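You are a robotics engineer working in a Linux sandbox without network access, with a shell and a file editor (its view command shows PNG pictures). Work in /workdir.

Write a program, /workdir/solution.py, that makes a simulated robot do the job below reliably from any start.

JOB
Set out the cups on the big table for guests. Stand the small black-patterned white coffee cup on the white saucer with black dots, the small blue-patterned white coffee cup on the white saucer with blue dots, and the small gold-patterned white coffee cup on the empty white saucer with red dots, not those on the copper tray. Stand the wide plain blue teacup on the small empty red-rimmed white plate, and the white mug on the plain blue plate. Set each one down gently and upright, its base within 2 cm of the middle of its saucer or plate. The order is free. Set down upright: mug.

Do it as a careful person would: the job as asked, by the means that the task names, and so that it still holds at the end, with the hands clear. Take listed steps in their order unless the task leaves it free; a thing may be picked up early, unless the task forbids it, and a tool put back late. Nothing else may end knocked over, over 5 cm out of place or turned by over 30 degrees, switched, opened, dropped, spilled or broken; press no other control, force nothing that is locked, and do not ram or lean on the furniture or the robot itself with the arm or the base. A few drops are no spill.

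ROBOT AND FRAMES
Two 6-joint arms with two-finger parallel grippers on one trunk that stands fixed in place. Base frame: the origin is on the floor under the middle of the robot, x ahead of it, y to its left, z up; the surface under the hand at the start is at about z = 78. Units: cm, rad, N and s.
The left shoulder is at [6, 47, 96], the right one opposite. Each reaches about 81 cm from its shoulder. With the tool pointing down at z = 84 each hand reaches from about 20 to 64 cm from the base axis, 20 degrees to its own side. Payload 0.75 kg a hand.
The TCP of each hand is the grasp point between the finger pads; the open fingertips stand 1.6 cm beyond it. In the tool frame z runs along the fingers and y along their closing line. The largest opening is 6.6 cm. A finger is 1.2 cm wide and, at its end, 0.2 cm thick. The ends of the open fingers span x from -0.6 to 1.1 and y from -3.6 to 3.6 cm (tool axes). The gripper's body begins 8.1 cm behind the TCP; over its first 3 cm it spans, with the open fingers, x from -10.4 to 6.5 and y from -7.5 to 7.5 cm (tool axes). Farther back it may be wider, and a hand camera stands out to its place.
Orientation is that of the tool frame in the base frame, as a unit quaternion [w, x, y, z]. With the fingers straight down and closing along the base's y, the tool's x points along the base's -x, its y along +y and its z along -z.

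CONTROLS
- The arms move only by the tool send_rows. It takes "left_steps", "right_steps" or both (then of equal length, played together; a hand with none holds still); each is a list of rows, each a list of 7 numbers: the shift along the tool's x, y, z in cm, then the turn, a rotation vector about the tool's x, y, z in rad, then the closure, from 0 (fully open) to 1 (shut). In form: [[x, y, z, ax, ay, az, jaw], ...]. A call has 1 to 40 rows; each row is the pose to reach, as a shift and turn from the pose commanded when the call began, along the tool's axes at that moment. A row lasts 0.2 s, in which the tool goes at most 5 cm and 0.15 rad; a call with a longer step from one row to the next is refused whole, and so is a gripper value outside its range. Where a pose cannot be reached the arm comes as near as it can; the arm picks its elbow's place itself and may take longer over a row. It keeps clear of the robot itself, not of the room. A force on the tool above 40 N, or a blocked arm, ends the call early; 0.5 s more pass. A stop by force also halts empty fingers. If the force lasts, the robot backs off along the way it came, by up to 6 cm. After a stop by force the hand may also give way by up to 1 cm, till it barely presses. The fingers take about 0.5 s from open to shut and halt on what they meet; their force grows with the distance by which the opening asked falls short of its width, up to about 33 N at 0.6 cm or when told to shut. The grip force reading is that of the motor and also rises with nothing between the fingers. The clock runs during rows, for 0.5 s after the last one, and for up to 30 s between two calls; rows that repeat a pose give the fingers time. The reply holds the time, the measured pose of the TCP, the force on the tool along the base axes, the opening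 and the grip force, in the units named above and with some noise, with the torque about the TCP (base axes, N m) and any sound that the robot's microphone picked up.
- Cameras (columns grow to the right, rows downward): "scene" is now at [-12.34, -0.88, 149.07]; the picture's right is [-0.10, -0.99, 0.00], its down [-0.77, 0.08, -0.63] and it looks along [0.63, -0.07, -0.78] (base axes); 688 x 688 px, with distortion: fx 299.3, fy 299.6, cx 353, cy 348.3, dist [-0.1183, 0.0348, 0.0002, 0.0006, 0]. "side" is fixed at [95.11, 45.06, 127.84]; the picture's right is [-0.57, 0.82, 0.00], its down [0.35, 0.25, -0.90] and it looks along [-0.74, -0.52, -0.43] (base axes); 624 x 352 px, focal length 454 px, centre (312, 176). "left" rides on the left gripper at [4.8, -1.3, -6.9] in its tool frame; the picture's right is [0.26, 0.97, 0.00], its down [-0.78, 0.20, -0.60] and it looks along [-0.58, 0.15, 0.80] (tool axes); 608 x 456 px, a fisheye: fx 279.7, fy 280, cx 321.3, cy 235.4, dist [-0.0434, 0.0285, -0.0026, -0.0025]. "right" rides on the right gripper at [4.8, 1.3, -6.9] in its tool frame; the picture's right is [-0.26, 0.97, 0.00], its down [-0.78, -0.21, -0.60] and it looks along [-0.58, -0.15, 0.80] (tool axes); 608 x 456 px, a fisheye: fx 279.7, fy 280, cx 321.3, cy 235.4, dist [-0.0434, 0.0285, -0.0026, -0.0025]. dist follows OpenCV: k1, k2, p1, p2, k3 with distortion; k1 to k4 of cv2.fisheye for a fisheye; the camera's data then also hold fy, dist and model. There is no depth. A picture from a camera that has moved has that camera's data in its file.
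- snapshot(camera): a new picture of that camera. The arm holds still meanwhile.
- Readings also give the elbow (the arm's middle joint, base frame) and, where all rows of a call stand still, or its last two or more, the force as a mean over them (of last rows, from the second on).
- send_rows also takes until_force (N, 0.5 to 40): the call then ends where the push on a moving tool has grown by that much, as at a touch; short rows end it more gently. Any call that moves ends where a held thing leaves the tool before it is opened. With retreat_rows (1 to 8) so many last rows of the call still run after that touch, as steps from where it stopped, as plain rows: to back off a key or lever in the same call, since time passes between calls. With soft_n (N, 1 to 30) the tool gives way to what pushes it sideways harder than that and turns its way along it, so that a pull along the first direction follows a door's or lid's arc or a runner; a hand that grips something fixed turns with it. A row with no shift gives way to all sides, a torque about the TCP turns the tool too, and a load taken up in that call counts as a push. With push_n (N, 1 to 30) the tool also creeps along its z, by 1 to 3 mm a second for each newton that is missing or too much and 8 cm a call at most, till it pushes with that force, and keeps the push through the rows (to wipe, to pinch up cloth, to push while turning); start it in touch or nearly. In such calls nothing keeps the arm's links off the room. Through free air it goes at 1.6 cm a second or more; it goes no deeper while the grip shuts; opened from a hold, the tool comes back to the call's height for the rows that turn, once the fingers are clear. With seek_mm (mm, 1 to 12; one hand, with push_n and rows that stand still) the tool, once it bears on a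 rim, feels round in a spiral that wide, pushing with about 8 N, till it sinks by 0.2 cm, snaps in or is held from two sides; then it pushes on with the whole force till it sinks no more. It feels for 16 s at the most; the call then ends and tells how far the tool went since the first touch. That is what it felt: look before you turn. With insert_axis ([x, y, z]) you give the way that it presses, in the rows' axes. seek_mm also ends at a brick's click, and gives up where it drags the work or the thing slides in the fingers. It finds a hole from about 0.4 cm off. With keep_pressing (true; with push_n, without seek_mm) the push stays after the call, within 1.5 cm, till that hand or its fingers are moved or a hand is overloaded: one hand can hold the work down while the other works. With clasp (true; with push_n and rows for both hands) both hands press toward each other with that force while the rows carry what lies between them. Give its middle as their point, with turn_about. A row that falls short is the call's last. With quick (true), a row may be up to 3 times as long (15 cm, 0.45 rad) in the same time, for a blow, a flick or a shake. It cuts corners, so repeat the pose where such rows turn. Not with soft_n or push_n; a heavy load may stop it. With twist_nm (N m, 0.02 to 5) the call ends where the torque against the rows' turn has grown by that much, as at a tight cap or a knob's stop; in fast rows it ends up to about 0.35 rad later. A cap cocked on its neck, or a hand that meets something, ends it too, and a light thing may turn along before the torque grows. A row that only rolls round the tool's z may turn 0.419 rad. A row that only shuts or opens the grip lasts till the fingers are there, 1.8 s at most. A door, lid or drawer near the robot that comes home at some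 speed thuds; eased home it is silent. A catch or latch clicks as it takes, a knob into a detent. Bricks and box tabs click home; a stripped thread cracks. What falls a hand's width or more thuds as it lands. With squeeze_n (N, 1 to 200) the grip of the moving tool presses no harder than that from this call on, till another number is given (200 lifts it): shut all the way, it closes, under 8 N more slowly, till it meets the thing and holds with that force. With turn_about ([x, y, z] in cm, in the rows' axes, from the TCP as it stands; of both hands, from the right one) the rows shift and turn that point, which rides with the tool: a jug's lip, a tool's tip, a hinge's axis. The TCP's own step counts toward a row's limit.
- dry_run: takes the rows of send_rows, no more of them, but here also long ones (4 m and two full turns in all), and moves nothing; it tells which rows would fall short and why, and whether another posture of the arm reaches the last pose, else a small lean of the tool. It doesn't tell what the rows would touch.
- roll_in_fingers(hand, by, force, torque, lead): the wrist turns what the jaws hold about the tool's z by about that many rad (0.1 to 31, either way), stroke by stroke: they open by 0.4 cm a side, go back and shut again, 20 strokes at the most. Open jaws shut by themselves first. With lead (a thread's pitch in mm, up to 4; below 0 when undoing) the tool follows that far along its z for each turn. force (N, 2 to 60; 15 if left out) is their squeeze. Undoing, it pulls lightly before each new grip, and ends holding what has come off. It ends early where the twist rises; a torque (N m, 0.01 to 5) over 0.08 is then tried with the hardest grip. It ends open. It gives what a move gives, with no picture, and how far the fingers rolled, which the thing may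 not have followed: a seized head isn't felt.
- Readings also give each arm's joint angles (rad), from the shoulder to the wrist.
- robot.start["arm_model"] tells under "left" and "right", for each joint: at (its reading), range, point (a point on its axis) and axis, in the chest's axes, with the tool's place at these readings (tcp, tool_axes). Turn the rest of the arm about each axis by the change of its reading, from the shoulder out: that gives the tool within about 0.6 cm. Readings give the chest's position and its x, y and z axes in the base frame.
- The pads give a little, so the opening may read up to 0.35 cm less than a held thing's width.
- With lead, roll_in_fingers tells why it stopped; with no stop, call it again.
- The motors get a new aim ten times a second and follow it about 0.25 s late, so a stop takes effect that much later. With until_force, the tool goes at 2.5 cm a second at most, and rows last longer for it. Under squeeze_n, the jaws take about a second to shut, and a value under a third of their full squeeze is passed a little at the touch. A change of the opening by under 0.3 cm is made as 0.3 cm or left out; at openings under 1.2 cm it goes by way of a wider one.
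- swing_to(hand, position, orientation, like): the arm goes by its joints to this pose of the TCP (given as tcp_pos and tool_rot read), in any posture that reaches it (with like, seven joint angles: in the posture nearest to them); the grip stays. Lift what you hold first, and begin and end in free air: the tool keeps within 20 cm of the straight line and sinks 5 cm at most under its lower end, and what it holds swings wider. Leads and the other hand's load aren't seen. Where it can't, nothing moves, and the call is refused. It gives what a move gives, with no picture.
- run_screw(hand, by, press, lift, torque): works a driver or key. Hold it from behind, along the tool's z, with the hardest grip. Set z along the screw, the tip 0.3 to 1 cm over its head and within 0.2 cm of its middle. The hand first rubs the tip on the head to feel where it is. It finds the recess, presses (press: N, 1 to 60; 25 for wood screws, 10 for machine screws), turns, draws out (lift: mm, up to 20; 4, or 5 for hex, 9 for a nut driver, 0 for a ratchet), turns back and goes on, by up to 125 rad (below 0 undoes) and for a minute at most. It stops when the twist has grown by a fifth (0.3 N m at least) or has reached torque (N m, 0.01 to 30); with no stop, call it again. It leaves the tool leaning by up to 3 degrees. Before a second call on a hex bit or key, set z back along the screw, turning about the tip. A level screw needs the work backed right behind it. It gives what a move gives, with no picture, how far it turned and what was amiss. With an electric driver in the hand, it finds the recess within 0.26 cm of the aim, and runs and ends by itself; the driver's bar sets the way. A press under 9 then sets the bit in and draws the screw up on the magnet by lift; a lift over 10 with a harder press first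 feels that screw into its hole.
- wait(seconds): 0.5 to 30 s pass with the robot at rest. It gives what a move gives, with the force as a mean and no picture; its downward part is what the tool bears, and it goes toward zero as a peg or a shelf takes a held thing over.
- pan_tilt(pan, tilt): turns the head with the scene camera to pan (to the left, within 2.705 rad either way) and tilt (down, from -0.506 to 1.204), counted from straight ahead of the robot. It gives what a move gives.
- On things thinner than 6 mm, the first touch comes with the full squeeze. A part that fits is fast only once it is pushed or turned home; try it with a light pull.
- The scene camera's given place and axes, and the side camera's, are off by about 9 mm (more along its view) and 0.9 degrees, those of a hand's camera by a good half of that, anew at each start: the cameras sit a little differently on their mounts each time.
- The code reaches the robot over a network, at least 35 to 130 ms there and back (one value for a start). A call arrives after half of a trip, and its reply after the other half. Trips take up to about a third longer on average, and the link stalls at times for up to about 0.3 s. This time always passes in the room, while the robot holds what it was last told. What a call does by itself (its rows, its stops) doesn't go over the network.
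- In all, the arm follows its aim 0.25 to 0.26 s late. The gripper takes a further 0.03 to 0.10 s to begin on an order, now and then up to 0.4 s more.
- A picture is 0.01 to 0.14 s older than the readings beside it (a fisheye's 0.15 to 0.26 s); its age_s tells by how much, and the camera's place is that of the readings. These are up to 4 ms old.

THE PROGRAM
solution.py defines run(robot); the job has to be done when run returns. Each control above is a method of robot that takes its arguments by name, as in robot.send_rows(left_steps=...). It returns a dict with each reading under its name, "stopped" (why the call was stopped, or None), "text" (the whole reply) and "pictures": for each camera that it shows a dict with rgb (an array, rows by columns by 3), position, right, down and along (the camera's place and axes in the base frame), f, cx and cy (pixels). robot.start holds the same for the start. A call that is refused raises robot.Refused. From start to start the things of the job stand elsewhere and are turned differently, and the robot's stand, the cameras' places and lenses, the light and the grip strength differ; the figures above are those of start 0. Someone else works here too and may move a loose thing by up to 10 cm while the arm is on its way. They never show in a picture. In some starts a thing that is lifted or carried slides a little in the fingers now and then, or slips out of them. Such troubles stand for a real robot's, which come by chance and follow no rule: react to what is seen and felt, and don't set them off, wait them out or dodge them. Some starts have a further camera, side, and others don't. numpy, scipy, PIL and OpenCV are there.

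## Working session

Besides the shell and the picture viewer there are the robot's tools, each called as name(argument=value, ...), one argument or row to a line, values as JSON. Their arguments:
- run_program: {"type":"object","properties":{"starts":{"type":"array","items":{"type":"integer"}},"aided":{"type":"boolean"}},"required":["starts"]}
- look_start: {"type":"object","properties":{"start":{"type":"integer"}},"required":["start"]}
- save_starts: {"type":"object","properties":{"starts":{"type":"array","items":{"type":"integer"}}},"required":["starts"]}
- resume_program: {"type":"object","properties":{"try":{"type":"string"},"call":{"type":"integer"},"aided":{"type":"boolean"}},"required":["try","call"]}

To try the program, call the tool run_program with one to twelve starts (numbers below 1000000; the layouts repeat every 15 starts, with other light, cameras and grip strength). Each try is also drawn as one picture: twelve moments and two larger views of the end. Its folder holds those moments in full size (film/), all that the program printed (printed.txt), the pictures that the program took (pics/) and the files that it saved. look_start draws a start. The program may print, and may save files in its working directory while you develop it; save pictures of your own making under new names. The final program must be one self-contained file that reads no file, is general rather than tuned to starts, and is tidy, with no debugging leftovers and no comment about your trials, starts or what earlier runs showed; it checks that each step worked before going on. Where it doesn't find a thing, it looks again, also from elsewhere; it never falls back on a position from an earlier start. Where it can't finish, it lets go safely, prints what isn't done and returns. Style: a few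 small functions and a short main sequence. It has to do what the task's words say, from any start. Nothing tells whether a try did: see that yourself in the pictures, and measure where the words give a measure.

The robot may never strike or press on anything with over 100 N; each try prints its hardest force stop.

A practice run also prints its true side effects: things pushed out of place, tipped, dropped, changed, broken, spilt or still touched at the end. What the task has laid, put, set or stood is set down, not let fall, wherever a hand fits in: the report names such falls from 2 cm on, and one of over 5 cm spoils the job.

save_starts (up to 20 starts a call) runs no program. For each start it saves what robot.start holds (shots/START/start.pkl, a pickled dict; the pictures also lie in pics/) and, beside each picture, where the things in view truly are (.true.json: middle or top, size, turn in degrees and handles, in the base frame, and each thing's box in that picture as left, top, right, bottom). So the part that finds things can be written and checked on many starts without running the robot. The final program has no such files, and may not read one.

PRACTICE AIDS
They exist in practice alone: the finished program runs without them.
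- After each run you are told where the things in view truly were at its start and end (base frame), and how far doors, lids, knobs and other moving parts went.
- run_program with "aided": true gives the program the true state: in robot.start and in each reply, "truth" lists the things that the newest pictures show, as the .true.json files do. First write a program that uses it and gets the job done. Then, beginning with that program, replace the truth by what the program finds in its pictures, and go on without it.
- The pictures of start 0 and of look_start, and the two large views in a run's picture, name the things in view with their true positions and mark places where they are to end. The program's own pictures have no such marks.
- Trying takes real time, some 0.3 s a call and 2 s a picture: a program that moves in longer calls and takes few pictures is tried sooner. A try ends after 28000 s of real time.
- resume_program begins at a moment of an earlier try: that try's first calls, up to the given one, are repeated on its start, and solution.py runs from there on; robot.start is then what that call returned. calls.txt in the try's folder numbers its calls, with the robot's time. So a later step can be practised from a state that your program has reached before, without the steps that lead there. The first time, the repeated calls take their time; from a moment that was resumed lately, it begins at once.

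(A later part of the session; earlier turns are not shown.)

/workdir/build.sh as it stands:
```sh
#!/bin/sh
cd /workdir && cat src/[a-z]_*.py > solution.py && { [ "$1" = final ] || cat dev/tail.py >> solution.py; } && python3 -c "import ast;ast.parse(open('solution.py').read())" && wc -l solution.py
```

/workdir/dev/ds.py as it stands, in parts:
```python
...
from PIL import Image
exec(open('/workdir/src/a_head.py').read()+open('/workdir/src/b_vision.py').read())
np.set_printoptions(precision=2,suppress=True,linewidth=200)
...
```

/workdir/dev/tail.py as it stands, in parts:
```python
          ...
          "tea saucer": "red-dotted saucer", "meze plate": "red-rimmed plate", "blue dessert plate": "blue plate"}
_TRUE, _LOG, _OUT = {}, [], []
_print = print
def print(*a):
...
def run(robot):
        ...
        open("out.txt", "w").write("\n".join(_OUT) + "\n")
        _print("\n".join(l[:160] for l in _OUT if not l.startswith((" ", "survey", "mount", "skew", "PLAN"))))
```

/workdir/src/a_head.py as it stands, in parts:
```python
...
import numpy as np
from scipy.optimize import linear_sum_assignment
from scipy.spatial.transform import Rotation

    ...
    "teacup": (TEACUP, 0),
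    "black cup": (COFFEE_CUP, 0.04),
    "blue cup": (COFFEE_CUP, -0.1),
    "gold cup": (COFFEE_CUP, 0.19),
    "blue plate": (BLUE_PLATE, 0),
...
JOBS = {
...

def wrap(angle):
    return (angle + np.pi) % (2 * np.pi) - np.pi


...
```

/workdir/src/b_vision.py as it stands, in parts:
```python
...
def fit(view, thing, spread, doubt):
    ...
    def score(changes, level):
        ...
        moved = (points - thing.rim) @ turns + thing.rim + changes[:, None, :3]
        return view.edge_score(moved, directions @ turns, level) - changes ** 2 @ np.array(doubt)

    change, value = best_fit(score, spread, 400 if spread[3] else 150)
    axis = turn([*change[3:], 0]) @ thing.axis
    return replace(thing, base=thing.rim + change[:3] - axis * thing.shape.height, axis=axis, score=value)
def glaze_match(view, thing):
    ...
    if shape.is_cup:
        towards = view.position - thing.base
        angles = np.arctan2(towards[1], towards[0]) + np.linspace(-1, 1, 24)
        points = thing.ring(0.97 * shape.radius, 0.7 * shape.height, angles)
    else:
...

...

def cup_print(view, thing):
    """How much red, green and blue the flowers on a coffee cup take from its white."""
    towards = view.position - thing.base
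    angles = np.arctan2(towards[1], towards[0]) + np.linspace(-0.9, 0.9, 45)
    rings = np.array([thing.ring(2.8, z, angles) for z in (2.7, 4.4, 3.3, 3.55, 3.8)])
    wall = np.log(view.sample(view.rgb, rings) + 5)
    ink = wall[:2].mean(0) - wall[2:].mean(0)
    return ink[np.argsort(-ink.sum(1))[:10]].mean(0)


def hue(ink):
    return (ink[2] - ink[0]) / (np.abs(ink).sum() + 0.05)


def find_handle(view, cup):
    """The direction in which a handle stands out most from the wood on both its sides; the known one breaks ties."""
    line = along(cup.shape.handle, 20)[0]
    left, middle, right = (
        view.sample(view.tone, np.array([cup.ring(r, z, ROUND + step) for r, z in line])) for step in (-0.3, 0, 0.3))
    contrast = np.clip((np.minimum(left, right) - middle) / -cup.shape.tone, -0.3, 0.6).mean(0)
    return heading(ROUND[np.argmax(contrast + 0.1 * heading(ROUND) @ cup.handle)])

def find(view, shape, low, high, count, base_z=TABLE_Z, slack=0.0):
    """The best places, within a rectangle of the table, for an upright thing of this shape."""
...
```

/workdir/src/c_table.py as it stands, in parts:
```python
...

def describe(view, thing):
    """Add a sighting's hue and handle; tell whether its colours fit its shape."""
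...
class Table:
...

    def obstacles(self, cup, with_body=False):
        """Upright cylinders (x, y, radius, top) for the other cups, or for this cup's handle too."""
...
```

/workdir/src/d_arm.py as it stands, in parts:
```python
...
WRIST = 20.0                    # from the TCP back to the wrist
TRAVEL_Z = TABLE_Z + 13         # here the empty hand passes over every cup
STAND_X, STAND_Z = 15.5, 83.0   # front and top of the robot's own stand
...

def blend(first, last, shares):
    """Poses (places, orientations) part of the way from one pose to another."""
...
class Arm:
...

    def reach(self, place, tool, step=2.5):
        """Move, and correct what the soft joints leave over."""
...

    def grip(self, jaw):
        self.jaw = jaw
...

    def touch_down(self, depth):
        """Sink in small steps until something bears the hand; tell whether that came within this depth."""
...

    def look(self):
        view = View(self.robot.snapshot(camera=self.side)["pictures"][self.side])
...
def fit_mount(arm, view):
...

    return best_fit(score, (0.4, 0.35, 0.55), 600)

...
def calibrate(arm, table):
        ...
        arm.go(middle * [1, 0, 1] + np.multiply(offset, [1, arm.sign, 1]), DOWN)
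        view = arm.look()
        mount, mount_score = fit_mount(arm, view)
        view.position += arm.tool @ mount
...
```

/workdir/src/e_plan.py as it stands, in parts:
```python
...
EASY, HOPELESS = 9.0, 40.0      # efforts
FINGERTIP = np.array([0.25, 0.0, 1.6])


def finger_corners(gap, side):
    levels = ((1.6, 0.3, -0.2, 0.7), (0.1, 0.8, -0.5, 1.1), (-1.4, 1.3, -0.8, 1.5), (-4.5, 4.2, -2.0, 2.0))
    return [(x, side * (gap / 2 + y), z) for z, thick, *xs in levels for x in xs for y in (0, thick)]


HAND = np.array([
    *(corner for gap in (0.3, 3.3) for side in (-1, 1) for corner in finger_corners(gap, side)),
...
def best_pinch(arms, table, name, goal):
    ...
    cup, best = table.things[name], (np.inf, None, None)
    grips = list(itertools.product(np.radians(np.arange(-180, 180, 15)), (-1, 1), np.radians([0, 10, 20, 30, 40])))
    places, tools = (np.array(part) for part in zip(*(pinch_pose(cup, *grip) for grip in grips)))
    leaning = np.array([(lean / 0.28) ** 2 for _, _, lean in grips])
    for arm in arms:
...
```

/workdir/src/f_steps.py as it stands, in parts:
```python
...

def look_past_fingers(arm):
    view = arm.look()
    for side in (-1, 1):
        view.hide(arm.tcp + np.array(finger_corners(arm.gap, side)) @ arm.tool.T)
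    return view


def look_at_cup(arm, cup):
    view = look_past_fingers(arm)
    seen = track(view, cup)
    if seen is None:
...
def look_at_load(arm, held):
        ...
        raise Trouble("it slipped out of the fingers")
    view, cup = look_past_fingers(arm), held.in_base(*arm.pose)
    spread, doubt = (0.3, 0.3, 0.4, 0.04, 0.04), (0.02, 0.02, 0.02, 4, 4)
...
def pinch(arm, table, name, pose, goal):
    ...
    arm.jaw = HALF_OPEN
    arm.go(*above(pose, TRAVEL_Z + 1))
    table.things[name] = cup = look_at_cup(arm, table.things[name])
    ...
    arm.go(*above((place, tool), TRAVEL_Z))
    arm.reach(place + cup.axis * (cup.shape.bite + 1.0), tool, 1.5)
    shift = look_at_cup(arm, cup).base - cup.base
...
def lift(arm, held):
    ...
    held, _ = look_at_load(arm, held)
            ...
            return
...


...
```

View /tmp/v.png

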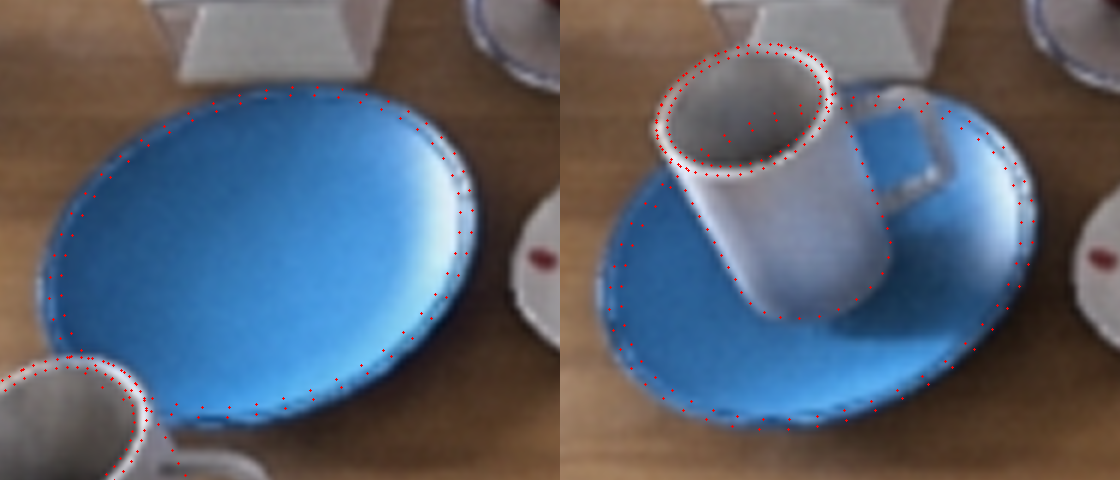

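```bash
cd /workdir && cp -r src /tmp/src_v2 && python3 - <<'E'
import re
def sub(path, old, new):
    s=open(path).read(); assert s.count(old)==1,(path,old,s.count(old)); open(path,'w').write(s.replace(old,new))
def between(path, a, b, new):
    s=open(path).read(); i=s.index(a); j=s.index(b,i) if b else len(s); open(path,'w').write(s[:i]+new+s[j:])
A,B,C,D,E,F=['src/'+n for n in ('a_head.py','b_vision.py','c_table.py','d_arm.py','e_plan.py','f_steps.py')]
sub(A,'(COFFEE_CUP, 0.04)','(COFFEE_CUP, 0.06)'); sub(A,'(COFFEE_CUP, -0.1)','(COFFEE_CUP, -0.09)'); sub(A,'(COFFEE_CUP, 0.19)','(COFFEE_CUP, 0.24)')
between(B,'def cup_print','def find(view','''def cup_print(view, thing):
    """How much red, green and blue the flowers on a coffee cup take from its white."""
    angles = bearing(view.position - thing.base) + np.linspace(-0.8, 0.8, 41)
    left, middle, right = (np.log(view.sample(view.rgb, thing.ring(2.8, 3.4, angles + step)) + 5) for step in (-0.28, 0, 0.28))
    darkest = np.argsort((middle - np.minimum(left, right)).sum(1))[:7]
    return ((left + right) / 2 - middle)[darkest].mean(0)


def find_handle(view, cup):
    """The direction in which glaze shows with wood on both its sides; the known one breaks ties."""
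    line = along(cup.shape.handle, 20)[0]
    points = np.array([[cup.ring(r, z, ROUND + step) for r, z in line] for step in (-0.3, 0, 0.3)])
    left, middle, right = np.clip(view.sample(view.tone, points) / cup.shape.tone, 0, 1)
    lit = view.sample(view.light, points[1]) > (0.55 if cup.shape.tone == WHITE else 0.1)
    evidence = np.maximum(middle * lit - np.maximum(left, right), 0) - np.maximum(1 - 2 * middle, 0)
    votes = (evidence * view.sample(view.shown, points[1])).mean(0)
    return heading(ROUND[np.argmax(votes + 0.2 * heading(ROUND) @ cup.handle)])


''')
sub(B,'''        towards = view.position - thing.base
        angles = np.arctan2(towards[1], towards[0]) + np.linspace(-1, 1, 24)
''','''        angles = bearing(view.position - thing.base) + np.linspace(-1, 1, 24)
''')
sub(A,'''def wrap(angle):
    return (angle + np.pi) % (2 * np.pi) - np.pi
''','''def bearing(v):
    return np.arctan2(v[1], v[0])
''')
between(C,'def describe','    def obstacles','''def sightings(view, shape, dishes):
    """Things of this shape in the work area whose outline, glaze and print fit."""
    for thing in find(view, shape, *WORK_AREA, 9):
        for dish in dishes:
            if shape.is_cup and apart(thing.base, dish.base) < dish.shape.radius - 1:
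                thing = fit(view, replace(thing, base=thing.base + UP * dish.shape.well), (0.4, 0.4, 0, 0, 0), np.zeros(5))
        if shape in (SAUCER, COFFEE_CUP):
            ink = (saucer_print if shape == SAUCER else cup_print)(view, thing)
            thing.hue = (ink[2] - ink[0]) / (np.abs(ink).sum() + 0.05)
            if ink.sum() < (0.25 if shape == SAUCER else 0.1):
                continue
        if thing.score > (0.39 if shape.is_cup else 0.3) and glaze_match(view, thing) > 0.3:
            yield thing


def mismatch(name, thing, known):
    """Below 0 if a sighting may be the thing of this name, by shape, print and last known place."""
    shape, hue = THINGS[name]
    moved = apart(thing.base, known[name].base) if name in known else 0
    if thing.shape != shape or moved > 16:
        return 1
    return min(moved, 8) / 30 + min(5 * (thing.hue - hue) ** 2, 0.3) - thing.score


def overlap(a, b):
    return a.shape.is_cup == b.shape.is_cup and apart(a.base, b.base) < 0.8 * (a.shape.radius + b.shape.radius)


def recognise(view, names, known, fixed):
    """Share out these names among the sightings so that they fit best and no two things overlap."""
    dishes = [thing for thing in fixed if not thing.shape.is_cup]
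    found = [thing for shape in {THINGS[name][0] for name in names} for thing in sightings(view, shape, dishes)]
    options = [[(cost, thing) for thing in found if (cost := mismatch(name, thing, known)) < 0] + [(0, None)] for name in names]
    for choice in sorted(itertools.product(*options), key=lambda choice: sum(cost for cost, _ in choice)):
        named = {name: thing for name, (_, thing) in zip(names, choice) if thing}
        if not any(overlap(a, b) for a, b in itertools.combinations([*named.values(), *fixed], 2)):
            return named


class Table:
    """What stands where."""

    def __init__(self, robot, arms):
        self.robot, self.arms = robot, arms
        self.things = {}
        self.seen = set()               # the names that the last survey found
        self.placed = set()             # the cups that were set down on their dishes
        self.camera_error = np.zeros(3)

    def views(self):
        """Pictures from the head camera and then, if the hands are empty, from their cameras."""
        for pan in (0.0, 0.3, -0.3):
            self.robot.pan_tilt(pan=pan, tilt=0.95)
            view = View(self.robot.snapshot(camera="scene")["pictures"]["scene"])
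            view.position -= self.camera_error
            yield view
        if not any(arm.holding for arm in self.arms):
            for arm, y in itertools.product(self.arms, (8, 32)):
                arm.go(np.array([26, y * arm.sign, TABLE_Z + 24]), DOWN)
                view = arm.look()
                arm.park()
                yield view

    def survey(self, wanted=THINGS):
        """Bring the map up to date, and look again from elsewhere while a wanted thing is missing."""
        self.seen = set()
        for view in self.views():
            for group in (JOBS.values(), JOBS.keys()):
                missing = [name for name in group if name not in self.seen]
                for name, thing in recognise(view, missing, self.things, [self.things[name] for name in self.seen]).items():
                    if name in self.things and apart(self.things[name].base, thing.base) < 1.5:
                        thing.handle = self.things[name].handle
                    elif thing.shape.is_cup:
                        thing.handle = find_handle(view, thing)
                    self.things[name] = thing
                    self.seen.add(name)
            if self.seen >= set(wanted):
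                break

    def is_set(self, cup):
        """Seen aslant, a dish seems half a centimetre nearer than it is, for its rim's thickness."""
        if cup not in self.placed or not self.seen >= {cup, JOBS[cup]}:
            return False
        dish = self.things[JOBS[cup]].base
        return apart(self.things[cup].base, dish + 0.5 * heading(bearing(dish))) < 1.5

''')
sub(A,'from scipy.optimize import linear_sum_assignment\n','')
sub(D,'TRAVEL_Z = TABLE_Z + 13 ','TRAVEL_Z = TABLE_Z + 14 ')
between(D,'    def reach(','    def grip(','')
between(D,'    def touch_down(','    def look(','''    def touch_down(self, place, tool):
        """Sink over a place in small steps until something bears the hand; the first may only take up play."""
        for step in range(40):
            height = self.tcp[2]
            self.go(np.r_[place[:2], height - 0.4], tool, 0.21)
            if step > 0 and height - self.tcp[2] < 0.15:
                return

    def park(self):
        """Take the hand straight up, and out of the head camera's view of the cups."""
        if self.tcp[2] < TRAVEL_Z - 1:
            self.go(np.r_[self.tcp[:2], TRAVEL_Z], self.tool, 1.0)
        self.go(np.array([23, 42 * self.sign, TABLE_Z + 22]), turn(-0.3 * self.sign * UP) @ DOWN)

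''')
sub(D,'''        return view


def fit_mount''','''        for side in (-1, 1):
            view.hide(self.tcp + np.array(finger_corners(self.gap, side)) @ self.tool.T)
        return view


def fit_mount''')
sub(D,'''    return best_fit(score, (0.4, 0.35, 0.55), 600)''','''    view.shown[:] = 1
    return best_fit(score, (0.4, 0.35, 0.55), 600)''')
between(E,'def finger_corners','HAND = ','')
sub(E,"FINGERTIP = np.array([0.25, 0.0, 1.6])\n\n\n","FINGERTIP = np.array([0.25, 0.0, 1.6])\n")
sub(D,'def blend(','''def finger_corners(gap, side):
    levels = ((1.6, 0.3, -0.2, 0.7), (0.1, 0.8, -0.5, 1.1), (-1.4, 1.3, -0.8, 1.5), (-4.5, 4.2, -2.0, 2.0))
    return [(x, side * (gap / 2 + y), z) for z, thick, *xs in levels for x in xs for y in (0, thick)]


def blend(''')
sub(E,'np.radians([0, 10, 20, 30, 40])','np.radians([0, 10, 20, 30])')
sub(E,'[(lean / 0.28) ** 2 for','[(lean * cup.shape.height / 1.45) ** 2 for')
between(F,'def look_past_fingers','def look_at_cup','')
sub(F,'    view = look_past_fingers(arm)\n','    view = arm.look()\n')
sub(F,'view, cup = look_past_fingers(arm), held','view, cup = arm.look(), held')
sub(F,'above(pose, TRAVEL_Z + 1)','above(pose, TRAVEL_Z)')
sub(F,'arm.reach(place + cup.axis * (cup.shape.bite + 1.0), tool, 1.5)','arm.go(place + cup.axis * (cup.shape.bite + 1.2), tool, 1.5)')
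sub(F,'arm.reach(arm.tcp + UP','arm.go(arm.tcp + UP')
between(F,'            arm.reach(place + UP, tool, 0.6)','    raise Trouble("it could not be brought','''            arm.go(place + 1.2 * UP, tool, 0.6)
            arm.touch_down(place, tool)
            table.things[name] = replace(held.in_base(*arm.pose), axis=UP)
            arm.grip(HALF_OPEN)
            return
''')
between(F,'def let_go',None,'''def withdraw(arm):
    """Open the fingers, but only on a cup that stands, and take the hand away."""
    for _ in range(3):
        try:
            if arm.holding:
                arm.touch_down(*arm.pose)
            if arm.jaw == SHUT:
                arm.grip(HALF_OPEN)
            return arm.park()
        except Trouble as trouble:
            print(f"{arm.side} hand: {trouble}")


def serve(arms, table, name):
    """Take one cup to its dish, or a stage of the way."""
    if not table.seen >= {name, JOBS[name]}:
        raise Trouble("the cup or its dish can't be seen")
    table.placed.discard(name)
    arm, pose, goal = plan(arms, table, name)
    try:
        held = lift(arm, pinch(arm, table, name, pose, goal))
        try:
            deliver(arm, table, name, held, goal)
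            if goal.shape.well:
                table.placed.add(name)
        except Trouble as trouble:
            if not arm.holding:
                raise
            print(f"{name}: {trouble}; putting it aside")
            deliver(arm, table, name, held, table.free_spot(name, arm.tcp))
    finally:
        if arm.jaw == SHUT:
            table.things[name] = replace(table.things[name], base=np.r_[arm.tcp[:2], TABLE_Z])
        withdraw(arm)


def prepare(arms, table):
    """Map the table and find the errors of the cameras and hands."""
    for arm in arms:
        arm.park()
    table.survey()
    if not table.seen & JOBS.keys() or not table.seen - JOBS.keys():
        raise Trouble("the cups and dishes can't be found")
    table.camera_error = np.mean([calibrate(arm, table) for arm in arms], 0)


def serve_all(arms, table):
    """Go on until a fresh look shows each cup on its dish, or its tries are used up."""
    tries = dict.fromkeys(JOBS, 0)
    while True:
        table.survey()
        name = next((name for name in JOBS if not table.is_set(name) and tries[name] < 6), None)
        if name is None:
            return
        tries[name] += 1
        try:
            serve(arms, table, name)
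        except Trouble as trouble:
            print(f"{name}: {trouble}")


def run(robot):
    arms = [Arm(robot, "left"), Arm(robot, "right")]
    table = Table(robot, arms)
    try:
        prepare(arms, table)
        serve_all(arms, table)
    except Trouble as trouble:
        print(f"Stopped: {trouble}")
    for name, dish in JOBS.items():
        print(f"The {name} stands on the {dish}." if table.is_set(name) else f"Not done: the {name} on the {dish}.")
''')
sub('dev/tail.py','_TRUE, _LOG, _OUT = {}, [], []','_TRUE, _LOG, _OUT = {}, [], []\nwrap = lambda a: (a + np.pi) % (2 * np.pi) - np.pi')
sub('dev/tail.py','"skew", "PLAN"','"skew", "PLAN", "The "')
E
./build.sh; cat > dev/t_scene.py <<'E'
"""first-survey style naming (no prior places) on all scene pictures"""
exec(open('/workdir/dev/scenes.py').read())
from types import SimpleNamespace as NS
rows=[]
for s in scene_list(*sys.argv[2:3],shots=len(sys.argv)<3)[int(sys.argv[1])::2]:
    v=sview(s); t=Table(None,[]); t.views=lambda:[v]; t.survey(); T=s['T']; bad=[]
    for n in THINGS:
        if n in T and T[n][2]>20:
            if n in t.seen: bad.append(('tipped but seen',n,t.things[n].base,round(t.things[n].score,2)))
        elif n in T and n not in t.seen: bad.append(('missed',n))
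        elif n in T and apart(T[n][0],t.things[n].base)>3.5: bad.append(('wrong',n,t.things[n].base,round(float(t.things[n].score),2)))
        elif n in T and n in JOBS and T[n][0][2]<78.3 and t.things[n].handle@heading(np.radians(T[n][1]))<0.9: bad.append(('handle',n))
    if bad: print(s['tag'],bad)
    rows.append(dict(tag=s['tag'],T=T,N={n:(x.base,x.score,x.hue) for n,x in t.things.items()}))
pickle.dump(rows,open(f'/tmp/scene{sys.argv[1]}.pkl','wb'))
E
export OMP_NUM_THREADS=1 OPENBLAS_NUM_THREADS=1; time (python3 dev/t_scene.py 0 & python3 dev/t_scene.py 1; wait)
```

```text
938 solution.py
survey #0 missing - | scores [0.63 0.71 0.64 0.66 0.68 0.66 0.65 0.71 0.75 0.64] | set {}
survey #0 missing - | scores [0.6  0.73 0.62 0.64 0.63 0.74 0.59 0.72 0.74 0.71] | set {}
survey #0 missing - | scores [0.61 0.71 0.53 0.63 0.69 0.83 0.65 0.7  0.78 0.76] | set {}
survey #0 missing - | scores [0.59 0.71 0.65 0.62 0.67 0.8  0.63 0.74 0.76 0.74] | set {}
survey #0 missing - | scores [0.56 0.7  0.59 0.59 0.67 0.79 0.63 0.7  0.74 0.69] | set {}
survey #0 missing - | scores [0.58 0.71 0.61 0.64 0.65 0.79 0.59 0.73 0.73 0.73] | set {}
survey #0 missing - | scores [0.62 0.71 0.62 0.63 0.63 0.75 0.55 0.65 0.65 0.67] | set {}
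survey #0 missing - | scores [0.58 0.72 0.64 0.64 0.67 0.8  0.64 0.75 0.76 0.74] | set {}
survey #0 missing - | scores [0.62 0.68 0.67 0.62 0.68 0.7  0.6  0.71 0.74 0.74] | set {}
survey #0 missing - | scores [0.58 0.72 0.63 0.6  0.65 0.71 0.6  0.73 0.74 0.76] | set {}
survey #0 missing - | scores [0.62 0.71 0.67 0.6  0.68 0.75 0.66 0.72 0.74 0.7 ] | set {}
survey #0 missing - | scores [0.61 0.65 0.62 0.63 0.6  0.69 0.58 0.53 0.6  0.49] | set {}
survey #0 missing - | scores [0.6  0.72 0.61 0.62 0.6  0.63 0.57 0.68 0.71 0.68] | set {}
survey #0 missing - | scores [0.63 0.71 0.65 0.64 0.57 0.8  0.6  0.78 0.73 0.78] | set {}
survey #0 missing - | scores [0.6  0.67 0.65 0.63 0.64 0.68 0.57 0.73 0.74 0.73] | set {}
survey #0 missing - | scores [0.62 0.72 0.63 0.66 0.69 0.74 0.63 0.71 0.7  0.68] | set {}
survey #0 missing - | scores [0.6  0.71 0.66 0.64 0.64 0.74 0.57 0.66 0.67 0.68] | set {}
survey #0 missing - | scores [0.63 0.75 0.58 0.65 0.67 0.81 0.64 0.69 0.76 0.75] | set {}
survey #0 missing - | scores [0.62 0.71 0.65 0.64 0.68 0.7  0.51 0.64 0.62 0.61] | set {}
survey #0 missing - | scores [0.59 0.71 0.62 0.64 0.68 0.73 0.61 0.67 0.72 0.64] | set {}
survey #0 missing - | scores [0.61 0.7  0.62 0.63 0.66 0.8  0.62 0.71 0.72 0.72] | set {}
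survey #0 missing - | scores [0.62 0.72 0.65 0.64 0.67 0.8  0.59 0.7  0.72 0.72] | set {}
survey #0 missing - | scores [0.6  0.71 0.63 0.64 0.64 0.74 0.62 0.73 0.73 0.73] | set {}
survey #0 missing - | scores [0.61 0.68 0.66 0.64 0.7  0.6  0.57 0.76 0.77 0.76] | set {}
survey #0 missing - | scores [0.58 0.71 0.65 0.63 0.67 0.75 0.65 0.77 0.78 0.78] | set {}
survey #0 missing - | scores [0.57 0.7  0.65 0.55 0.62 0.7  0.61 0.63 0.66 0.59] | set {}
survey #0 missing - | scores [0.65 0.7  0.64 0.64 0.64 0.67 0.63 0.65 0.68 0.57] | set {}
survey #0 missing - | scores [0.62 0.7  0.62 0.64 0.62 0.68 0.62 0.64 0.68 0.67] | set {}
survey #0 missing - | scores [0.59 0.7  0.61 0.6  0.55 0.81 0.61 0.75 0.7  0.75] | set {}
survey #0 missing - | scores [0.59 0.63 0.67 0.64 0.63 0.77 0.59 0.71 0.73 0.72] | set {}
survey #0 missing - | scores [0.59 0.69 0.45 0.59 0.63 0.77 0.64 0.59 0.72 0.7 ] | set {'black cup': 0.6}
survey #0 missing - | scores [0.48 0.63 0.45 0.6  0.63 0.63 0.46 0.58 0.72 0.69] | set {'black cup': 0.7, 'mug': 0.7}
008s0#77 [('wrong', 'red-rimmed plate', array([57.7 , 13.81, 78.  ]), 0.46)]
survey #0 missing - | scores [0.49 0.63 0.45 0.49 0.63 0.63 0.45 0.59 0.59 0.69] | set {'black cup': 0.6, 'mug': 0.7, 'blue cup': 0.7}
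008s0#129 [('wrong', 'red-rimmed plate', array([57.74, 13.84, 78.  ]), 0.45)]
survey #0 missing - | scores [0.64 0.7  0.66 0.66 0.68 0.77 0.65 0.72 0.74 0.73] | set {}
survey #0 missing {'mug'} | scores [0.71 0.43 0.66 0.68 0.61 0.65 0.66 0.74 0.73] | set {'black cup': 0.7}
survey #0 missing {'mug'} | scores [0.7  0.42 0.54 0.68 0.61 0.45 0.66 0.6  0.73] | set {'black cup': 0.8, 'blue cup': 0.5}
009s1#136 [('wrong', 'red-rimmed plate', array([61.16, 10.78, 78.  ]), 0.45)]
survey #0 missing {'mug'} | scores [0.7  0.42 0.56 0.66 0.6  0.42 0.67 0.6  0.72] | set {'black cup': 0.9, 'blue cup': 0.6}
009s1#178 [('wrong', 'red-rimmed plate', array([61.26, 10.84, 78.  ]), 0.42)]
survey #0 missing - | scores [0.61 0.68 0.65 0.62 0.64 0.66 0.6  0.72 0.74 0.72] | set {}
survey #0 missing - | scores [0.54 0.68 0.5  0.64 0.64 0.58 0.6  0.64 0.74 0.71] | set {'black cup': 1.0, 'mug': 0.8}
survey #0 missing - | scores [0.54 0.69 0.49 0.5  0.64 0.58 0.44 0.64 0.65 0.71] | set {'black cup': 1.0, 'mug': 0.8, 'blue cup': 0.9}
009s2#108 [('wrong', 'red-rimmed plate', array([57.18, 14.57, 78.  ]), 0.44)]
survey #0 missing - | scores [0.58 0.72 0.63 0.66 0.64 0.75 0.6  0.72 0.74 0.73] | set {}
survey #0 missing - | scores [0.52 0.72 0.52 0.66 0.64 0.61 0.6  0.53 0.74 0.73] | set {'black cup': 0.7, 'mug': 1.0}
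survey #0 missing - | scores [0.52 0.7  0.52 0.56 0.64 0.61 0.41 0.53 0.58 0.73] | set {'black cup': 0.7, 'mug': 0.9, 'blue cup': 0.6}
009s3#100 [('wrong', 'red-rimmed plate', array([56.18, 12.96, 78.  ]), 0.41)]
survey #0 missing - | scores [0.57 0.71 0.63 0.58 0.65 0.61 0.58 0.69 0.71 0.66] | set {}
survey #0 missing - | scores [0.56 0.72 0.52 0.57 0.64 0.65 0.58 0.57 0.71 0.66] | set {'black cup': 0.9}
survey #0 missing - | scores [0.52 0.73 0.53 0.62 0.64 0.49 0.58 0.56 0.71 0.67] | set {'black cup': 0.9, 'mug': 1.0}
survey #0 missing - | scores [0.52 0.68 0.6  0.54 0.65 0.49 0.42 0.47 0.59 0.67] | set {'black cup': 2.4, 'mug': 1.0, 'teacup': 1.2, 'blue cup': 0.9}
survey #0 missing - | scores [0.52 0.69 0.42 0.55 0.64 0.49 0.43 0.61 0.58 0.67] | set {'black cup': 0.7, 'mug': 1.0, 'teacup': 1.2, 'blue cup': 0.9}
survey #0 missing - | scores [0.61 0.72 0.54 0.63 0.69 0.83 0.66 0.7  0.77 0.76] | set {}
survey #0 missing - | scores [0.6  0.72 0.56 0.63 0.69 0.83 0.66 0.64 0.77 0.77] | set {'black cup': 0.6}
survey #0 missing - | scores [0.5  0.63 0.56 0.63 0.69 0.68 0.48 0.64 0.77 0.76] | set {'black cup': 0.6, 'mug': 0.6, 'teacup': 1.1}
survey #0 missing - | scores [0.5  0.64 0.57 0.53 0.53 0.68 0.47 0.64 0.62 0.64] | set {'black cup': 0.6, 'mug': 0.6, 'teacup': 1.1, 'blue cup': 0.2, 'gold cup': 0.2}
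survey #0 missing - | scores [0.57 0.71 0.64 0.59 0.62 0.77 0.65 0.74 0.75 0.73] | set {}
survey #0 missing - | scores [0.59 0.71 0.5  0.59 0.62 0.65 0.65 0.59 0.75 0.73] | set {'black cup': 0.6, 'mug': 0.8}
survey #0 missing - | scores [0.59 0.66 0.5  0.58 0.62 0.65 0.48 0.59 0.75 0.73] | set {'black cup': 0.6, 'mug': 0.8, 'teacup': 0.9}
survey #0 missing - | scores [0.59 0.66 0.5  0.53 0.53 0.65 0.48 0.59 0.6  0.61] | set {'black cup': 0.6, 'mug': 0.8, 'teacup': 0.9, 'blue cup': 0.7, 'gold cup': 0.4}
survey #0 missing - | scores [0.58 0.7  0.5  0.65 0.68 0.8  0.67 0.57 0.76 0.74] | set {'black cup': 0.5}
survey #0 missing - | scores [0.59 0.65 0.5  0.65 0.68 0.64 0.48 0.57 0.76 0.75] | set {'black cup': 0.5, 'mug': 0.6, 'teacup': 0.9}
survey #0 missing - | scores [0.59 0.66 0.52 0.55 0.55 0.65 0.47 0.55 0.59 0.57] | set {'black cup': 0.5, 'mug': 0.6, 'teacup': 0.9, 'blue cup': 0.6, 'gold cup': 0.7}
survey #0 missing - | scores [0.66 0.75 0.62 0.7  0.68 0.78 0.6  0.59 0.75 0.71] | set {'black cup': 0.6}
survey #0 missing - | scores [0.55 0.71 0.61 0.7  0.68 0.6  0.43 0.6  0.75 0.7 ] | set {'black cup': 0.6, 'mug': 0.6, 'teacup': 1.1}
survey #0 missing - | scores [0.55 0.72 0.61 0.62 0.69 0.6  0.43 0.59 0.6  0.71] | set {'black cup': 0.6, 'mug': 0.6, 'teacup': 1.0, 'blue cup': 0.6}
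survey #0 missing - | scores [0.63 0.7  0.66 0.65 0.67 0.77 0.64 0.73 0.74 0.71] | set {}
survey #0 missing - | scores [0.51 0.7  0.53 0.66 0.67 0.63 0.65 0.59 0.74 0.7 ] | set {'black cup': 0.6, 'mug': 0.3}
survey #0 missing - | scores [0.51 0.69 0.54 0.55 0.67 0.64 0.43 0.59 0.61 0.7 ] | set {'black cup': 0.6, 'mug': 0.3, 'teacup': 0.6, 'blue cup': 0.5}
survey #0 missing - | scores [0.51 0.7  0.55 0.56 0.54 0.64 0.44 0.59 0.61 0.57] | set {'black cup': 0.6, 'mug': 0.3, 'blue cup': 0.5, 'gold cup': 0.7}
010s1#183 [('wrong', 'red-rimmed plate', array([61.1 ,  8.93, 78.  ]), 0.44)]
survey #0 missing - | scores [0.6  0.72 0.5  0.64 0.63 0.69 0.59 0.59 0.7  0.7 ] | set {'black cup': 0.5}
survey #0 missing - | scores [0.52 0.66 0.51 0.65 0.63 0.6  0.43 0.59 0.7  0.69] | set {'black cup': 0.5, 'mug': 0.8}
010s10#94 [('wrong', 'red-rimmed plate', array([55.15, 14.74, 78.  ]), 0.43)]
survey #0 missing - | scores [0.52 0.67 0.52 0.53 0.56 0.6  0.45 0.59 0.55 0.57] | set {'black cup': 0.6, 'mug': 0.8, 'blue cup': 0.7, 'gold cup': 0.0}
010s10#144 [('wrong', 'red-rimmed plate', array([54.75, 14.88, 78.  ]), 0.45)]
survey #0survey #0 missing - | scores [0.59 0.7  0.6  0.59 0.61 0.78 0.63 0.7  0.71 0.7 ] | set {}
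survey #0 missing - | scores [0.61 0.66 0.64 0.62 0.63 0.66 0.6  0.72 0.73 0.73] | set {}
survey #0 missing - | scores [0.56 0.71 0.62 0.61 0.62 0.6  0.58 0.67 0.7  0.67] | set {}
survey #0 missing - | scores [0.59 0.71 0.64 0.57 0.64 0.77 0.64 0.74 0.73 0.71] | set {}
survey #0 missing - | scores [0.67 0.74 0.68 0.68 0.68 0.67 0.59 0.72 0.75 0.65] | set {}
survey #0 missing - | scores [0.6  0.72 0.64 0.64 0.64 0.61 0.59 0.69 0.7  0.68] | set {}
survey #0 missing - | scores [0.62 0.73 0.64 0.62 0.55 0.75 0.64 0.77 0.74 0.78] | set {}
survey #0 missing - | scores [0.58 0.63 0.62 0.6  0.61 0.68 0.56 0.61 0.66 0.57] | set {}
survey #0 missing - | scores [0.63 0.7  0.66 0.68 0.69 0.64 0.61 0.77 0.78 0.71] | set {}
survey #0 missing - | scores [0.58 0.7  0.6  0.6  0.6  0.79 0.63 0.71 0.73 0.73] | set {}
survey #0 missing - | scores [0.6  0.74 0.61 0.64 0.65 0.73 0.56 0.65 0.71 0.7 ] | set {}
survey #0 missing - | scores [0.59 0.71 0.63 0.64 0.67 0.76 0.59 0.68 0.67 0.67] | set {}
survey #0 missing - | scores [0.55 0.68 0.55 0.59 0.62 0.68 0.56 0.59 0.62 0.55] | set {}
survey #0 missing - | scores [0.61 0.68 0.6  0.6  0.62 0.72 0.62 0.6  0.65 0.57] | set {}
survey #0 missing - | scores [0.63 0.71 0.64 0.61 0.64 0.81 0.62 0.74 0.76 0.73] | set {}
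survey #0 missing - | scores [0.63 0.74 0.65 0.66 0.65 0.65 0.59 0.69 0.71 0.68] | set {}
survey #0 missing - | scores [0.62 0.69 0.68 0.65 0.65 0.67 0.56 0.67 0.69 0.68] | set {}
survey #0 missing - | scores [0.58 0.7  0.61 0.59 0.62 0.71 0.63 0.73 0.75 0.72] | set {}
survey #0 missing - | scores [0.62 0.73 0.65 0.65 0.65 0.74 0.62 0.73 0.76 0.7 ] | set {}
survey #0 missing - | scores [0.63 0.71 0.62 0.63 0.62 0.58 0.62 0.58 0.68 0.48] | set {}
survey #0 missing - | scores [0.6  0.74 0.66 0.65 0.65 0.64 0.58 0.68 0.71 0.69] | set {}
survey #0 missing - | scores [0.62 0.74 0.62 0.64 0.55 0.74 0.63 0.73 0.71 0.71] | set {}
survey #0 missing - | scores [0.56 0.57 0.65 0.62 0.65 0.73 0.52 0.77 0.77 0.76] | set {}
survey #0 missing - | scores [0.6  0.68 0.65 0.66 0.68 0.68 0.65 0.74 0.76 0.68] | set {}
survey #0 missing - | scores [0.59 0.69 0.61 0.61 0.61 0.78 0.61 0.66 0.69 0.7 ] | set {}
survey #0 missing - | scores [0.59 0.72 0.55 0.62 0.66 0.82 0.62 0.74 0.78 0.78] | set {}
survey #0 missing - | scores [0.58 0.71 0.66 0.63 0.68 0.79 0.52 0.77 0.69 0.77] | set {}
survey #0 missing - | scores [0.59 0.73 0.6  0.68 0.68 0.78 0.6  0.74 0.77 0.76] | set {}
survey #0 missing - | scores [0.62 0.72 0.6  0.62 0.67 0.76 0.59 0.74 0.75 0.72] | set {}
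survey #0 missing - | scores [0.61 0.73 0.62 0.63 0.64 0.77 0.57 0.71 0.71 0.71] | set {}
survey #0 missing - | scores [0.59 0.68 0.59 0.59 0.63 0.78 0.63 0.7  0.72 0.7 ] | set {}
survey #0 missing - | scores [0.48 0.69 0.46 0.59 0.63 0.63 0.64 0.58 0.72 0.69] | set {'black cup': 0.7, 'mug': 0.7}
survey #0 missing - | scores [0.49 0.64 0.45 0.63 0.62 0.62 0.46 0.59 0.72 0.69] | set {'black cup': 0.7, 'mug': 0.7, 'teacup': 1.0}
survey #0 missing - | scores [0.48 0.63 0.45 0.49 0.46 0.63 0.47 0.58 0.59 0.54] | set {'black cup': 0.7, 'mug': 0.7, 'blue cup': 0.7, 'gold cup': 0.5}
008s0#154 [('wrong', 'red-rimmed plate', array([57.51, 13.83, 78.  ]), 0.47)]
survey #0 missing - | scores [0.64 0.71 0.41 0.66 0.68 0.77 0.65 0.67 0.74 0.73] | set {'black cup': 0.9}
survey #0 missing {'mug'} | scores [0.69 0.45 0.66 0.68 0.61 0.44 0.67 0.74 0.72] | set {'black cup': 0.9, 'teacup': 1.0}
survey #0 missing {'mug'} | scores [0.68 0.43 0.56 0.54 0.61 0.42 0.67 0.6  0.73] | set {'black cup': 0.8, 'blue cup': 0.6}
009s1#152 [('wrong', 'red-rimmed plate', array([61.21, 10.86, 78.  ]), 0.42)]
survey #0 missing {'mug'} | scores [0.69 0.44 0.56 0.55 0.61 0.43 0.67 0.59 0.58] | set {'black cup': 0.9, 'blue cup': 0.6, 'gold cup': 0.9}
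009s1#211 [('wrong', 'red-rimmed plate', array([60.88, 10.51, 78.  ]), 0.43)]
survey #0 missing - | scores [0.61 0.68 0.48 0.63 0.64 0.66 0.6  0.65 0.74 0.72] | set {'black cup': 1.0}
survey #0 missing - | scores [0.54 0.69 0.49 0.64 0.64 0.57 0.43 0.64 0.74 0.71] | set {'black cup': 1.1, 'mug': 0.9}
009s2#80 [('wrong', 'red-rimmed plate', array([57.4, 14.5, 78. ]), 0.43)]
survey #0 missing - | scores [0.54 0.69 0.49 0.5  0.51 0.58 0.45 0.63 0.65 0.59] | set {'black cup': 1.0, 'mug': 0.8, 'blue cup': 0.9, 'gold cup': 0.0}
009s2#131 [('wrong', 'red-rimmed plate', array([56.82, 14.71, 78.  ]), 0.45)]
survey #0 missing - | scores [0.58 0.72 0.51 0.66 0.64 0.75 0.6  0.53 0.74 0.73] | set {'black cup': 0.7}
survey #0 missing - | scores [0.52 0.69 0.52 0.66 0.64 0.61 0.41 0.53 0.74 0.73] | set {'black cup': 0.7, 'mug': 1.0, 'teacup': 1.2}
survey #0 missing - | scores [0.52 0.7  0.53 0.55 0.54 0.61 0.41 0.55 0.58 0.6 ] | set {'black cup': 0.7, 'mug': 1.0, 'blue cup': 0.6, 'gold cup': 0.6}
009s3#122 [('wrong', 'red-rimmed plate', array([56.17, 13.13, 78.  ]), 0.41)]
survey #0 missing - | scores [0.58 0.72 0.52 0.58 0.64 0.61 0.58 0.58 0.71 0.66] | set {'black cup': 0.9}
survey #0 missing - | scores [0.52 0.72 0.53 0.62 0.64 0.49 0.58 0.56 0.71 0.67] | set {'black cup': 0.9, 'mug': 1.0}
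survey #0 missing - | scores [0.52 0.67 0.53 0.62 0.64 0.49 0.42 0.56 0.72 0.67] | set {'black cup': 0.9, 'mug': 1.0, 'teacup': 1.2}
survey #0 missing - | scores [0.52 0.68 0.42 0.55 0.64 0.49 0.41 0.61 0.59 0.67] | set {'black cup': 0.7, 'mug': 1.0, 'teacup': 1.2, 'blue cup': 0.9}
survey #0 missing {'red-dotted saucer'} | scores [0.51 0.69 0.43 0.54 0.55 0.49 0.42 0.61 0.59] | set {'black cup': 0.6, 'mug': 1.0, 'teacup': 1.1, 'blue cup': 0.9}
009s4#216 [('missed', 'red-dotted saucer')]
survey #0 missing - | scores [0.61 0.72 0.56 0.63 0.69 0.83 0.66 0.64 0.77 0.77] | set {'black cup': 0.6}
survey #0 missing - | scores [0.5  0.72 0.56 0.63 0.69 0.68 0.66 0.64 0.77 0.76] | set {'black cup': 0.6, 'mug': 0.6}
survey #0 missing - | scores [0.5  0.64 0.56 0.54 0.69 0.68 0.47 0.64 0.62 0.76] | set {'black cup': 0.6, 'mug': 0.6, 'teacup': 1.1, 'blue cup': 0.2}
survey #0 missing - | scores [0.58 0.7  0.61 0.59 0.64 0.77 0.65 0.75 0.75 0.73] | set {}
survey #0 missing - | scores [0.57 0.71 0.5  0.59 0.62 0.77 0.65 0.59 0.75 0.73] | set {'black cup': 0.6}
survey #0 missing - | scores [0.59 0.66 0.5  0.59 0.62 0.65 0.48 0.59 0.75 0.73] | set {'black cup': 0.6, 'mug': 0.8, 'teacup': 0.9}
survey #0 missing - | scores [0.59 0.67 0.51 0.53 0.62 0.65 0.48 0.59 0.59 0.73] | set {'black cup': 0.6, 'mug': 0.8, 'teacup': 0.9, 'blue cup': 0.7}
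survey #0 missing - | scores [0.58 0.7  0.66 0.65 0.68 0.8  0.66 0.75 0.76 0.74] | set {}
survey #0 missing - | scores [0.59 0.7  0.51 0.65 0.68 0.65 0.67 0.57 0.76 0.75] | set {'black cup': 0.5, 'mug': 0.6}
survey #0 missing - | scores [0.59 0.66 0.51 0.55 0.68 0.65 0.47 0.57 0.59 0.75] | set {'black cup': 0.5, 'mug': 0.6, 'teacup': 0.9, 'blue cup': 0.6}
survey #0 missing - | scores [0.66 0.75 0.68 0.7  0.68 0.78 0.6  0.73 0.75 0.71] | set {}
survey #0 missing - | scores [0.55 0.75 0.61 0.7  0.68 0.6  0.61 0.6  0.75 0.71] | set {'black cup': 0.6, 'mug': 0.6}
survey #0 missing - | scores [0.55 0.72 0.61 0.62 0.68 0.6  0.43 0.6  0.6  0.71] | set {'black cup': 0.6, 'mug': 0.6, 'teacup': 1.0, 'blue cup': 0.6}
survey #0 missing - | scores [0.55 0.72 0.63 0.62 0.6  0.6  0.43 0.58 0.61 0.6 ] | set {'black cup': 0.6, 'mug': 0.6, 'teacup': 1.0, 'blue cup': 0.6, 'gold cup': 0.6}
survey #0 missing - | scores [0.63 0.7  0.54 0.66 0.67 0.77 0.64 0.6  0.74 0.71] | set {'black cup': 0.6}
survey #0 missing - | scores [0.52 0.69 0.53 0.67 0.67 0.64 0.43 0.59 0.74 0.7 ] | set {'black cup': 0.6, 'mug': 0.3, 'teacup': 0.6}
survey #0 missing - | scores [0.51 0.69 0.53 0.56 0.67 0.64 0.43 0.59 0.61 0.7 ] | set {'black cup': 0.6, 'mug': 0.3, 'teacup': 0.6, 'blue cup': 0.5}
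survey #0 missing - | scores [0.59 0.72 0.64 0.64 0.61 0.69 0.59 0.7  0.7  0.7 ] | set {}
survey #0 missing - | scores [0.52 0.72 0.51 0.65 0.63 0.6  0.6  0.59 0.7  0.69] | set {'black cup': 0.5, 'mug': 0.8}
survey #0 missing - | scores [0.52 0.67 0.51 0.53 0.64 0.6  0.44 0.6  0.55 0.69] | set {'black cup': 0.5, 'mug': 0.8, 'blue cup': 0.7}
010s10#117 [('wrong', 'red-rimmed plate', array([55.23, 14.57, 78.  ]), 0.44)]
survey #0 missing missing - | scores [0.58 0.71 0.46 0.63 0.65 0.8  0.61 0.59 0.73 0.73] | set {'black cup': 0.4}
survey #0 missing - | scores [0.5  0.71 0.47 0.63 0.65 0.6  0.61 0.59 0.73 0.74] | set {'black cup': 0.3, 'mug': 0.6}
survey #0 missing - | scores [0.49 0.65 0.47 0.49 0.65 0.6  0.45 0.59 0.57 0.74] | set {'black cup': 0.3, 'mug': 0.6, 'teacup': 0.7, 'blue cup': 0.5}
survey #0 missing - | scores [0.63 0.73 0.63 0.61 0.56 0.82 0.63 0.77 0.72 0.78] | set {}
survey #0 missing - | scores [0.49 0.73 0.53 0.62 0.56 0.65 0.63 0.62 0.7  0.78] | set {'black cup': 0.3, 'mug': 0.5}
survey #0 missing - | scores [0.48 0.64 0.53 0.57 0.62 0.65 0.44 0.63 0.55 0.78] | set {'black cup': 0.3, 'mug': 0.3, 'teacup': 0.4, 'blue cup': 0.4}
survey #0 missing - | scores [0.61 0.7  0.63 0.63 0.63 0.76 0.57 0.66 0.67 0.71] | set {}
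survey #0 missing - | scores [0.56 0.71 0.56 0.63 0.62 0.56 0.57 0.54 0.67 0.7 ] | set {'black cup': 0.3, 'mug': 0.8}
survey #0 missing - | scores [0.56 0.65 0.55 0.55 0.63 0.56 0.44 0.54 0.53 0.7 ] | set {'black cup': 0.4, 'mug': 0.8, 'blue cup': 0.3}
010s13#112 [('wrong', 'red-rimmed plate', array([56.68, 18.4 , 78.  ]), 0.44)]
survey #0 missing - | scores [0.6  0.64 0.62 0.61 0.64 0.65 0.56 0.61 0.66 0.56] | set {}
survey #0 missing - | scores [0.6  0.63 0.5  0.62 0.63 0.51 0.57 0.52 0.67 0.56] | set {'black cup': 0.2, 'mug': 1.2}
survey #0 missing - | scores [0.6  0.64 0.5  0.53 0.63 0.51 0.5  0.53 0.54 0.56] | set {'black cup': 0.2, 'mug': 1.3, 'blue cup': 0.9}
010s14#120 [('wrong', 'red-rimmed plate', array([58.28, 15.98, 78.  ]), 0.5)]
survey #0 missing - | scores [0.57 0.71 0.63 0.58 0.65 0.61 0.58 0.69 0.7  0.66] | set {}
survey #0 missing - | scores [0.53 0.72 0.55 0.62 0.64 0.5  0.59 0.53 0.71 0.67] | set {'black cup': 0.6, 'mug': 1.3}
survey #0 missing - | scores [0.54 0.66 0.55 0.65 0.65 0.48 0.42 0.53 0.72 0.67] | set {'black cup': 0.6, 'mug': 1.0, 'teacup': 0.6}
survey #0 missing - | scores [0.54 0.67 0.54 0.54 0.66 0.48 0.42 0.54 0.6  0.67] | set {'black cup': 0.6, 'mug': 1.0, 'teacup': 0.6, 'blue cup': 0.6}
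survey #0 missing - | scores [0.54 0.67 0.55 0.53 0.49 0.49 0.42 0.53 0.59 0.53] | set {'black cup': 0.6, 'mug': 1.0, 'teacup': 0.6, 'blue cup': 0.5, 'gold cup': 1.0}
survey #0 missing - | scores [0.56 0.65 0.56 0.61 0.67 0.79 0.48 0.7  0.74 0.7 ] | set {'teacup': 0.6}
survey #0 missing - | scores [0.57 0.65 0.56 0.51 0.58 0.8  0.47 0.71 0.6  0.69] | set {'teacup': 0.5, 'blue cup': 0.7}
 - | scores [0.58 0.7  0.61 0.62 0.65 0.8  0.6  0.73 0.73 0.73] | set {}
survey #0 missing - | scores [0.56 0.71 0.45 0.63 0.65 0.68 0.61 0.6  0.73 0.74] | set {'black cup': 0.4}
survey #0 missing - | scores [0.5  0.64 0.47 0.63 0.65 0.6  0.46 0.59 0.73 0.74] | set {'black cup': 0.3, 'mug': 0.6, 'teacup': 0.7}
survey #0 missing - | scores [0.49 0.66 0.49 0.49 0.51 0.6  0.45 0.57 0.57 0.57] | set {'black cup': 0.3, 'mug': 0.6, 'teacup': 0.7, 'blue cup': 0.5, 'gold cup': 0.7}
survey #0 missing - | scores [0.64 0.73 0.51 0.61 0.56 0.82 0.63 0.64 0.7  0.78] | set {'black cup': 0.3}
survey #0 missing - | scores [0.49 0.63 0.53 0.62 0.56 0.65 0.45 0.63 0.7  0.78] | set {'black cup': 0.3, 'mug': 0.4, 'teacup': 0.5}
survey #0 missing - | scores [0.48 0.64 0.52 0.57 0.57 0.65 0.44 0.62 0.61 0.65] | set {'black cup': 0.3, 'mug': 0.3, 'teacup': 0.4, 'blue cup': 0.5, 'gold cup': 0.4}
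survey #0 missing - | scores [0.6  0.71 0.55 0.63 0.62 0.76 0.57 0.54 0.68 0.71] | set {'black cup': 0.3}
survey #0 missing - | scores [0.56 0.65 0.56 0.63 0.63 0.57 0.44 0.54 0.67 0.7 ] | set {'black cup': 0.3, 'mug': 0.8}
010s13#85 [('wrong', 'red-rimmed plate', array([56.65, 18.42, 78.  ]), 0.44)]
survey #0 missing - | scores [0.56 0.65 0.56 0.55 0.56 0.56 0.45 0.54 0.54 0.54] | set {'black cup': 0.4, 'mug': 0.8, 'blue cup': 0.3, 'gold cup': 0.7}
010s13#156 [('wrong', 'red-rimmed plate', array([56.85, 18.35, 78.  ]), 0.45)]
survey #0 missing - | scores [0.6  0.64 0.5  0.6  0.64 0.65 0.56 0.53 0.67 0.57] | set {'black cup': 0.2}
survey #0 missing - | scores [0.6  0.63 0.5  0.62 0.63 0.51 0.49 0.52 0.67 0.56] | set {'black cup': 0.2, 'mug': 1.2}
010s14#95 [('wrong', 'red-rimmed plate', array([58.15, 16.13, 78.  ]), 0.49)]
survey #0 missing - | scores [0.6  0.64 0.5  0.53 0.53 0.51 0.49 0.53 0.55 0.44] | set {'black cup': 0.3, 'mug': 1.2, 'blue cup': 0.9, 'gold cup': 0.9}
010s14#146 [('wrong', 'red-rimmed plate', array([57.85, 16.06, 78.  ]), 0.49)]
survey #0 missing - | scores [0.58 0.72 0.53 0.57 0.64 0.61 0.59 0.55 0.71 0.66] | set {'black cup': 0.6}
survey #0 missing - | scores [0.54 0.66 0.54 0.62 0.65 0.48 0.42 0.53 0.72 0.67] | set {'black cup': 0.6, 'mug': 1.4, 'teacup': 0.6}
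survey #0 missing - | scores [0.54 0.67 0.54 0.54 0.64 0.48 0.42 0.53 0.59 0.67] | set {'black cup': 0.6, 'mug': 1.0, 'teacup': 0.6, 'blue cup': 0.5}
survey #0 missing - | scores [0.54 0.67 0.54 0.53 0.58 0.48 0.42 0.53 0.59 0.66] | set {'black cup': 0.6, 'mug': 1.0, 'teacup': 0.6, 'blue cup': 0.5}
survey #0 missing - | scores [0.55 0.7  0.55 0.61 0.66 0.79 0.63 0.71 0.74 0.7 ] | set {}
survey #0 missing - | scores [0.56 0.66 0.59 0.51 0.68 0.79 0.47 0.69 0.59 0.71] | set {'teacup': 0.5, 'blue cup': 0.5}
survey #0 missing - | scores [0.57 0.65 0.56 0.51 0.52 0.8  0.48 0.68 0.6  0.57] | set {'teacup': 0.6, 'blue cup': 0.5, 'gold cup': 0.6}
real	5m34.111s
user	10m10.974s
sys	0m34.362s
```

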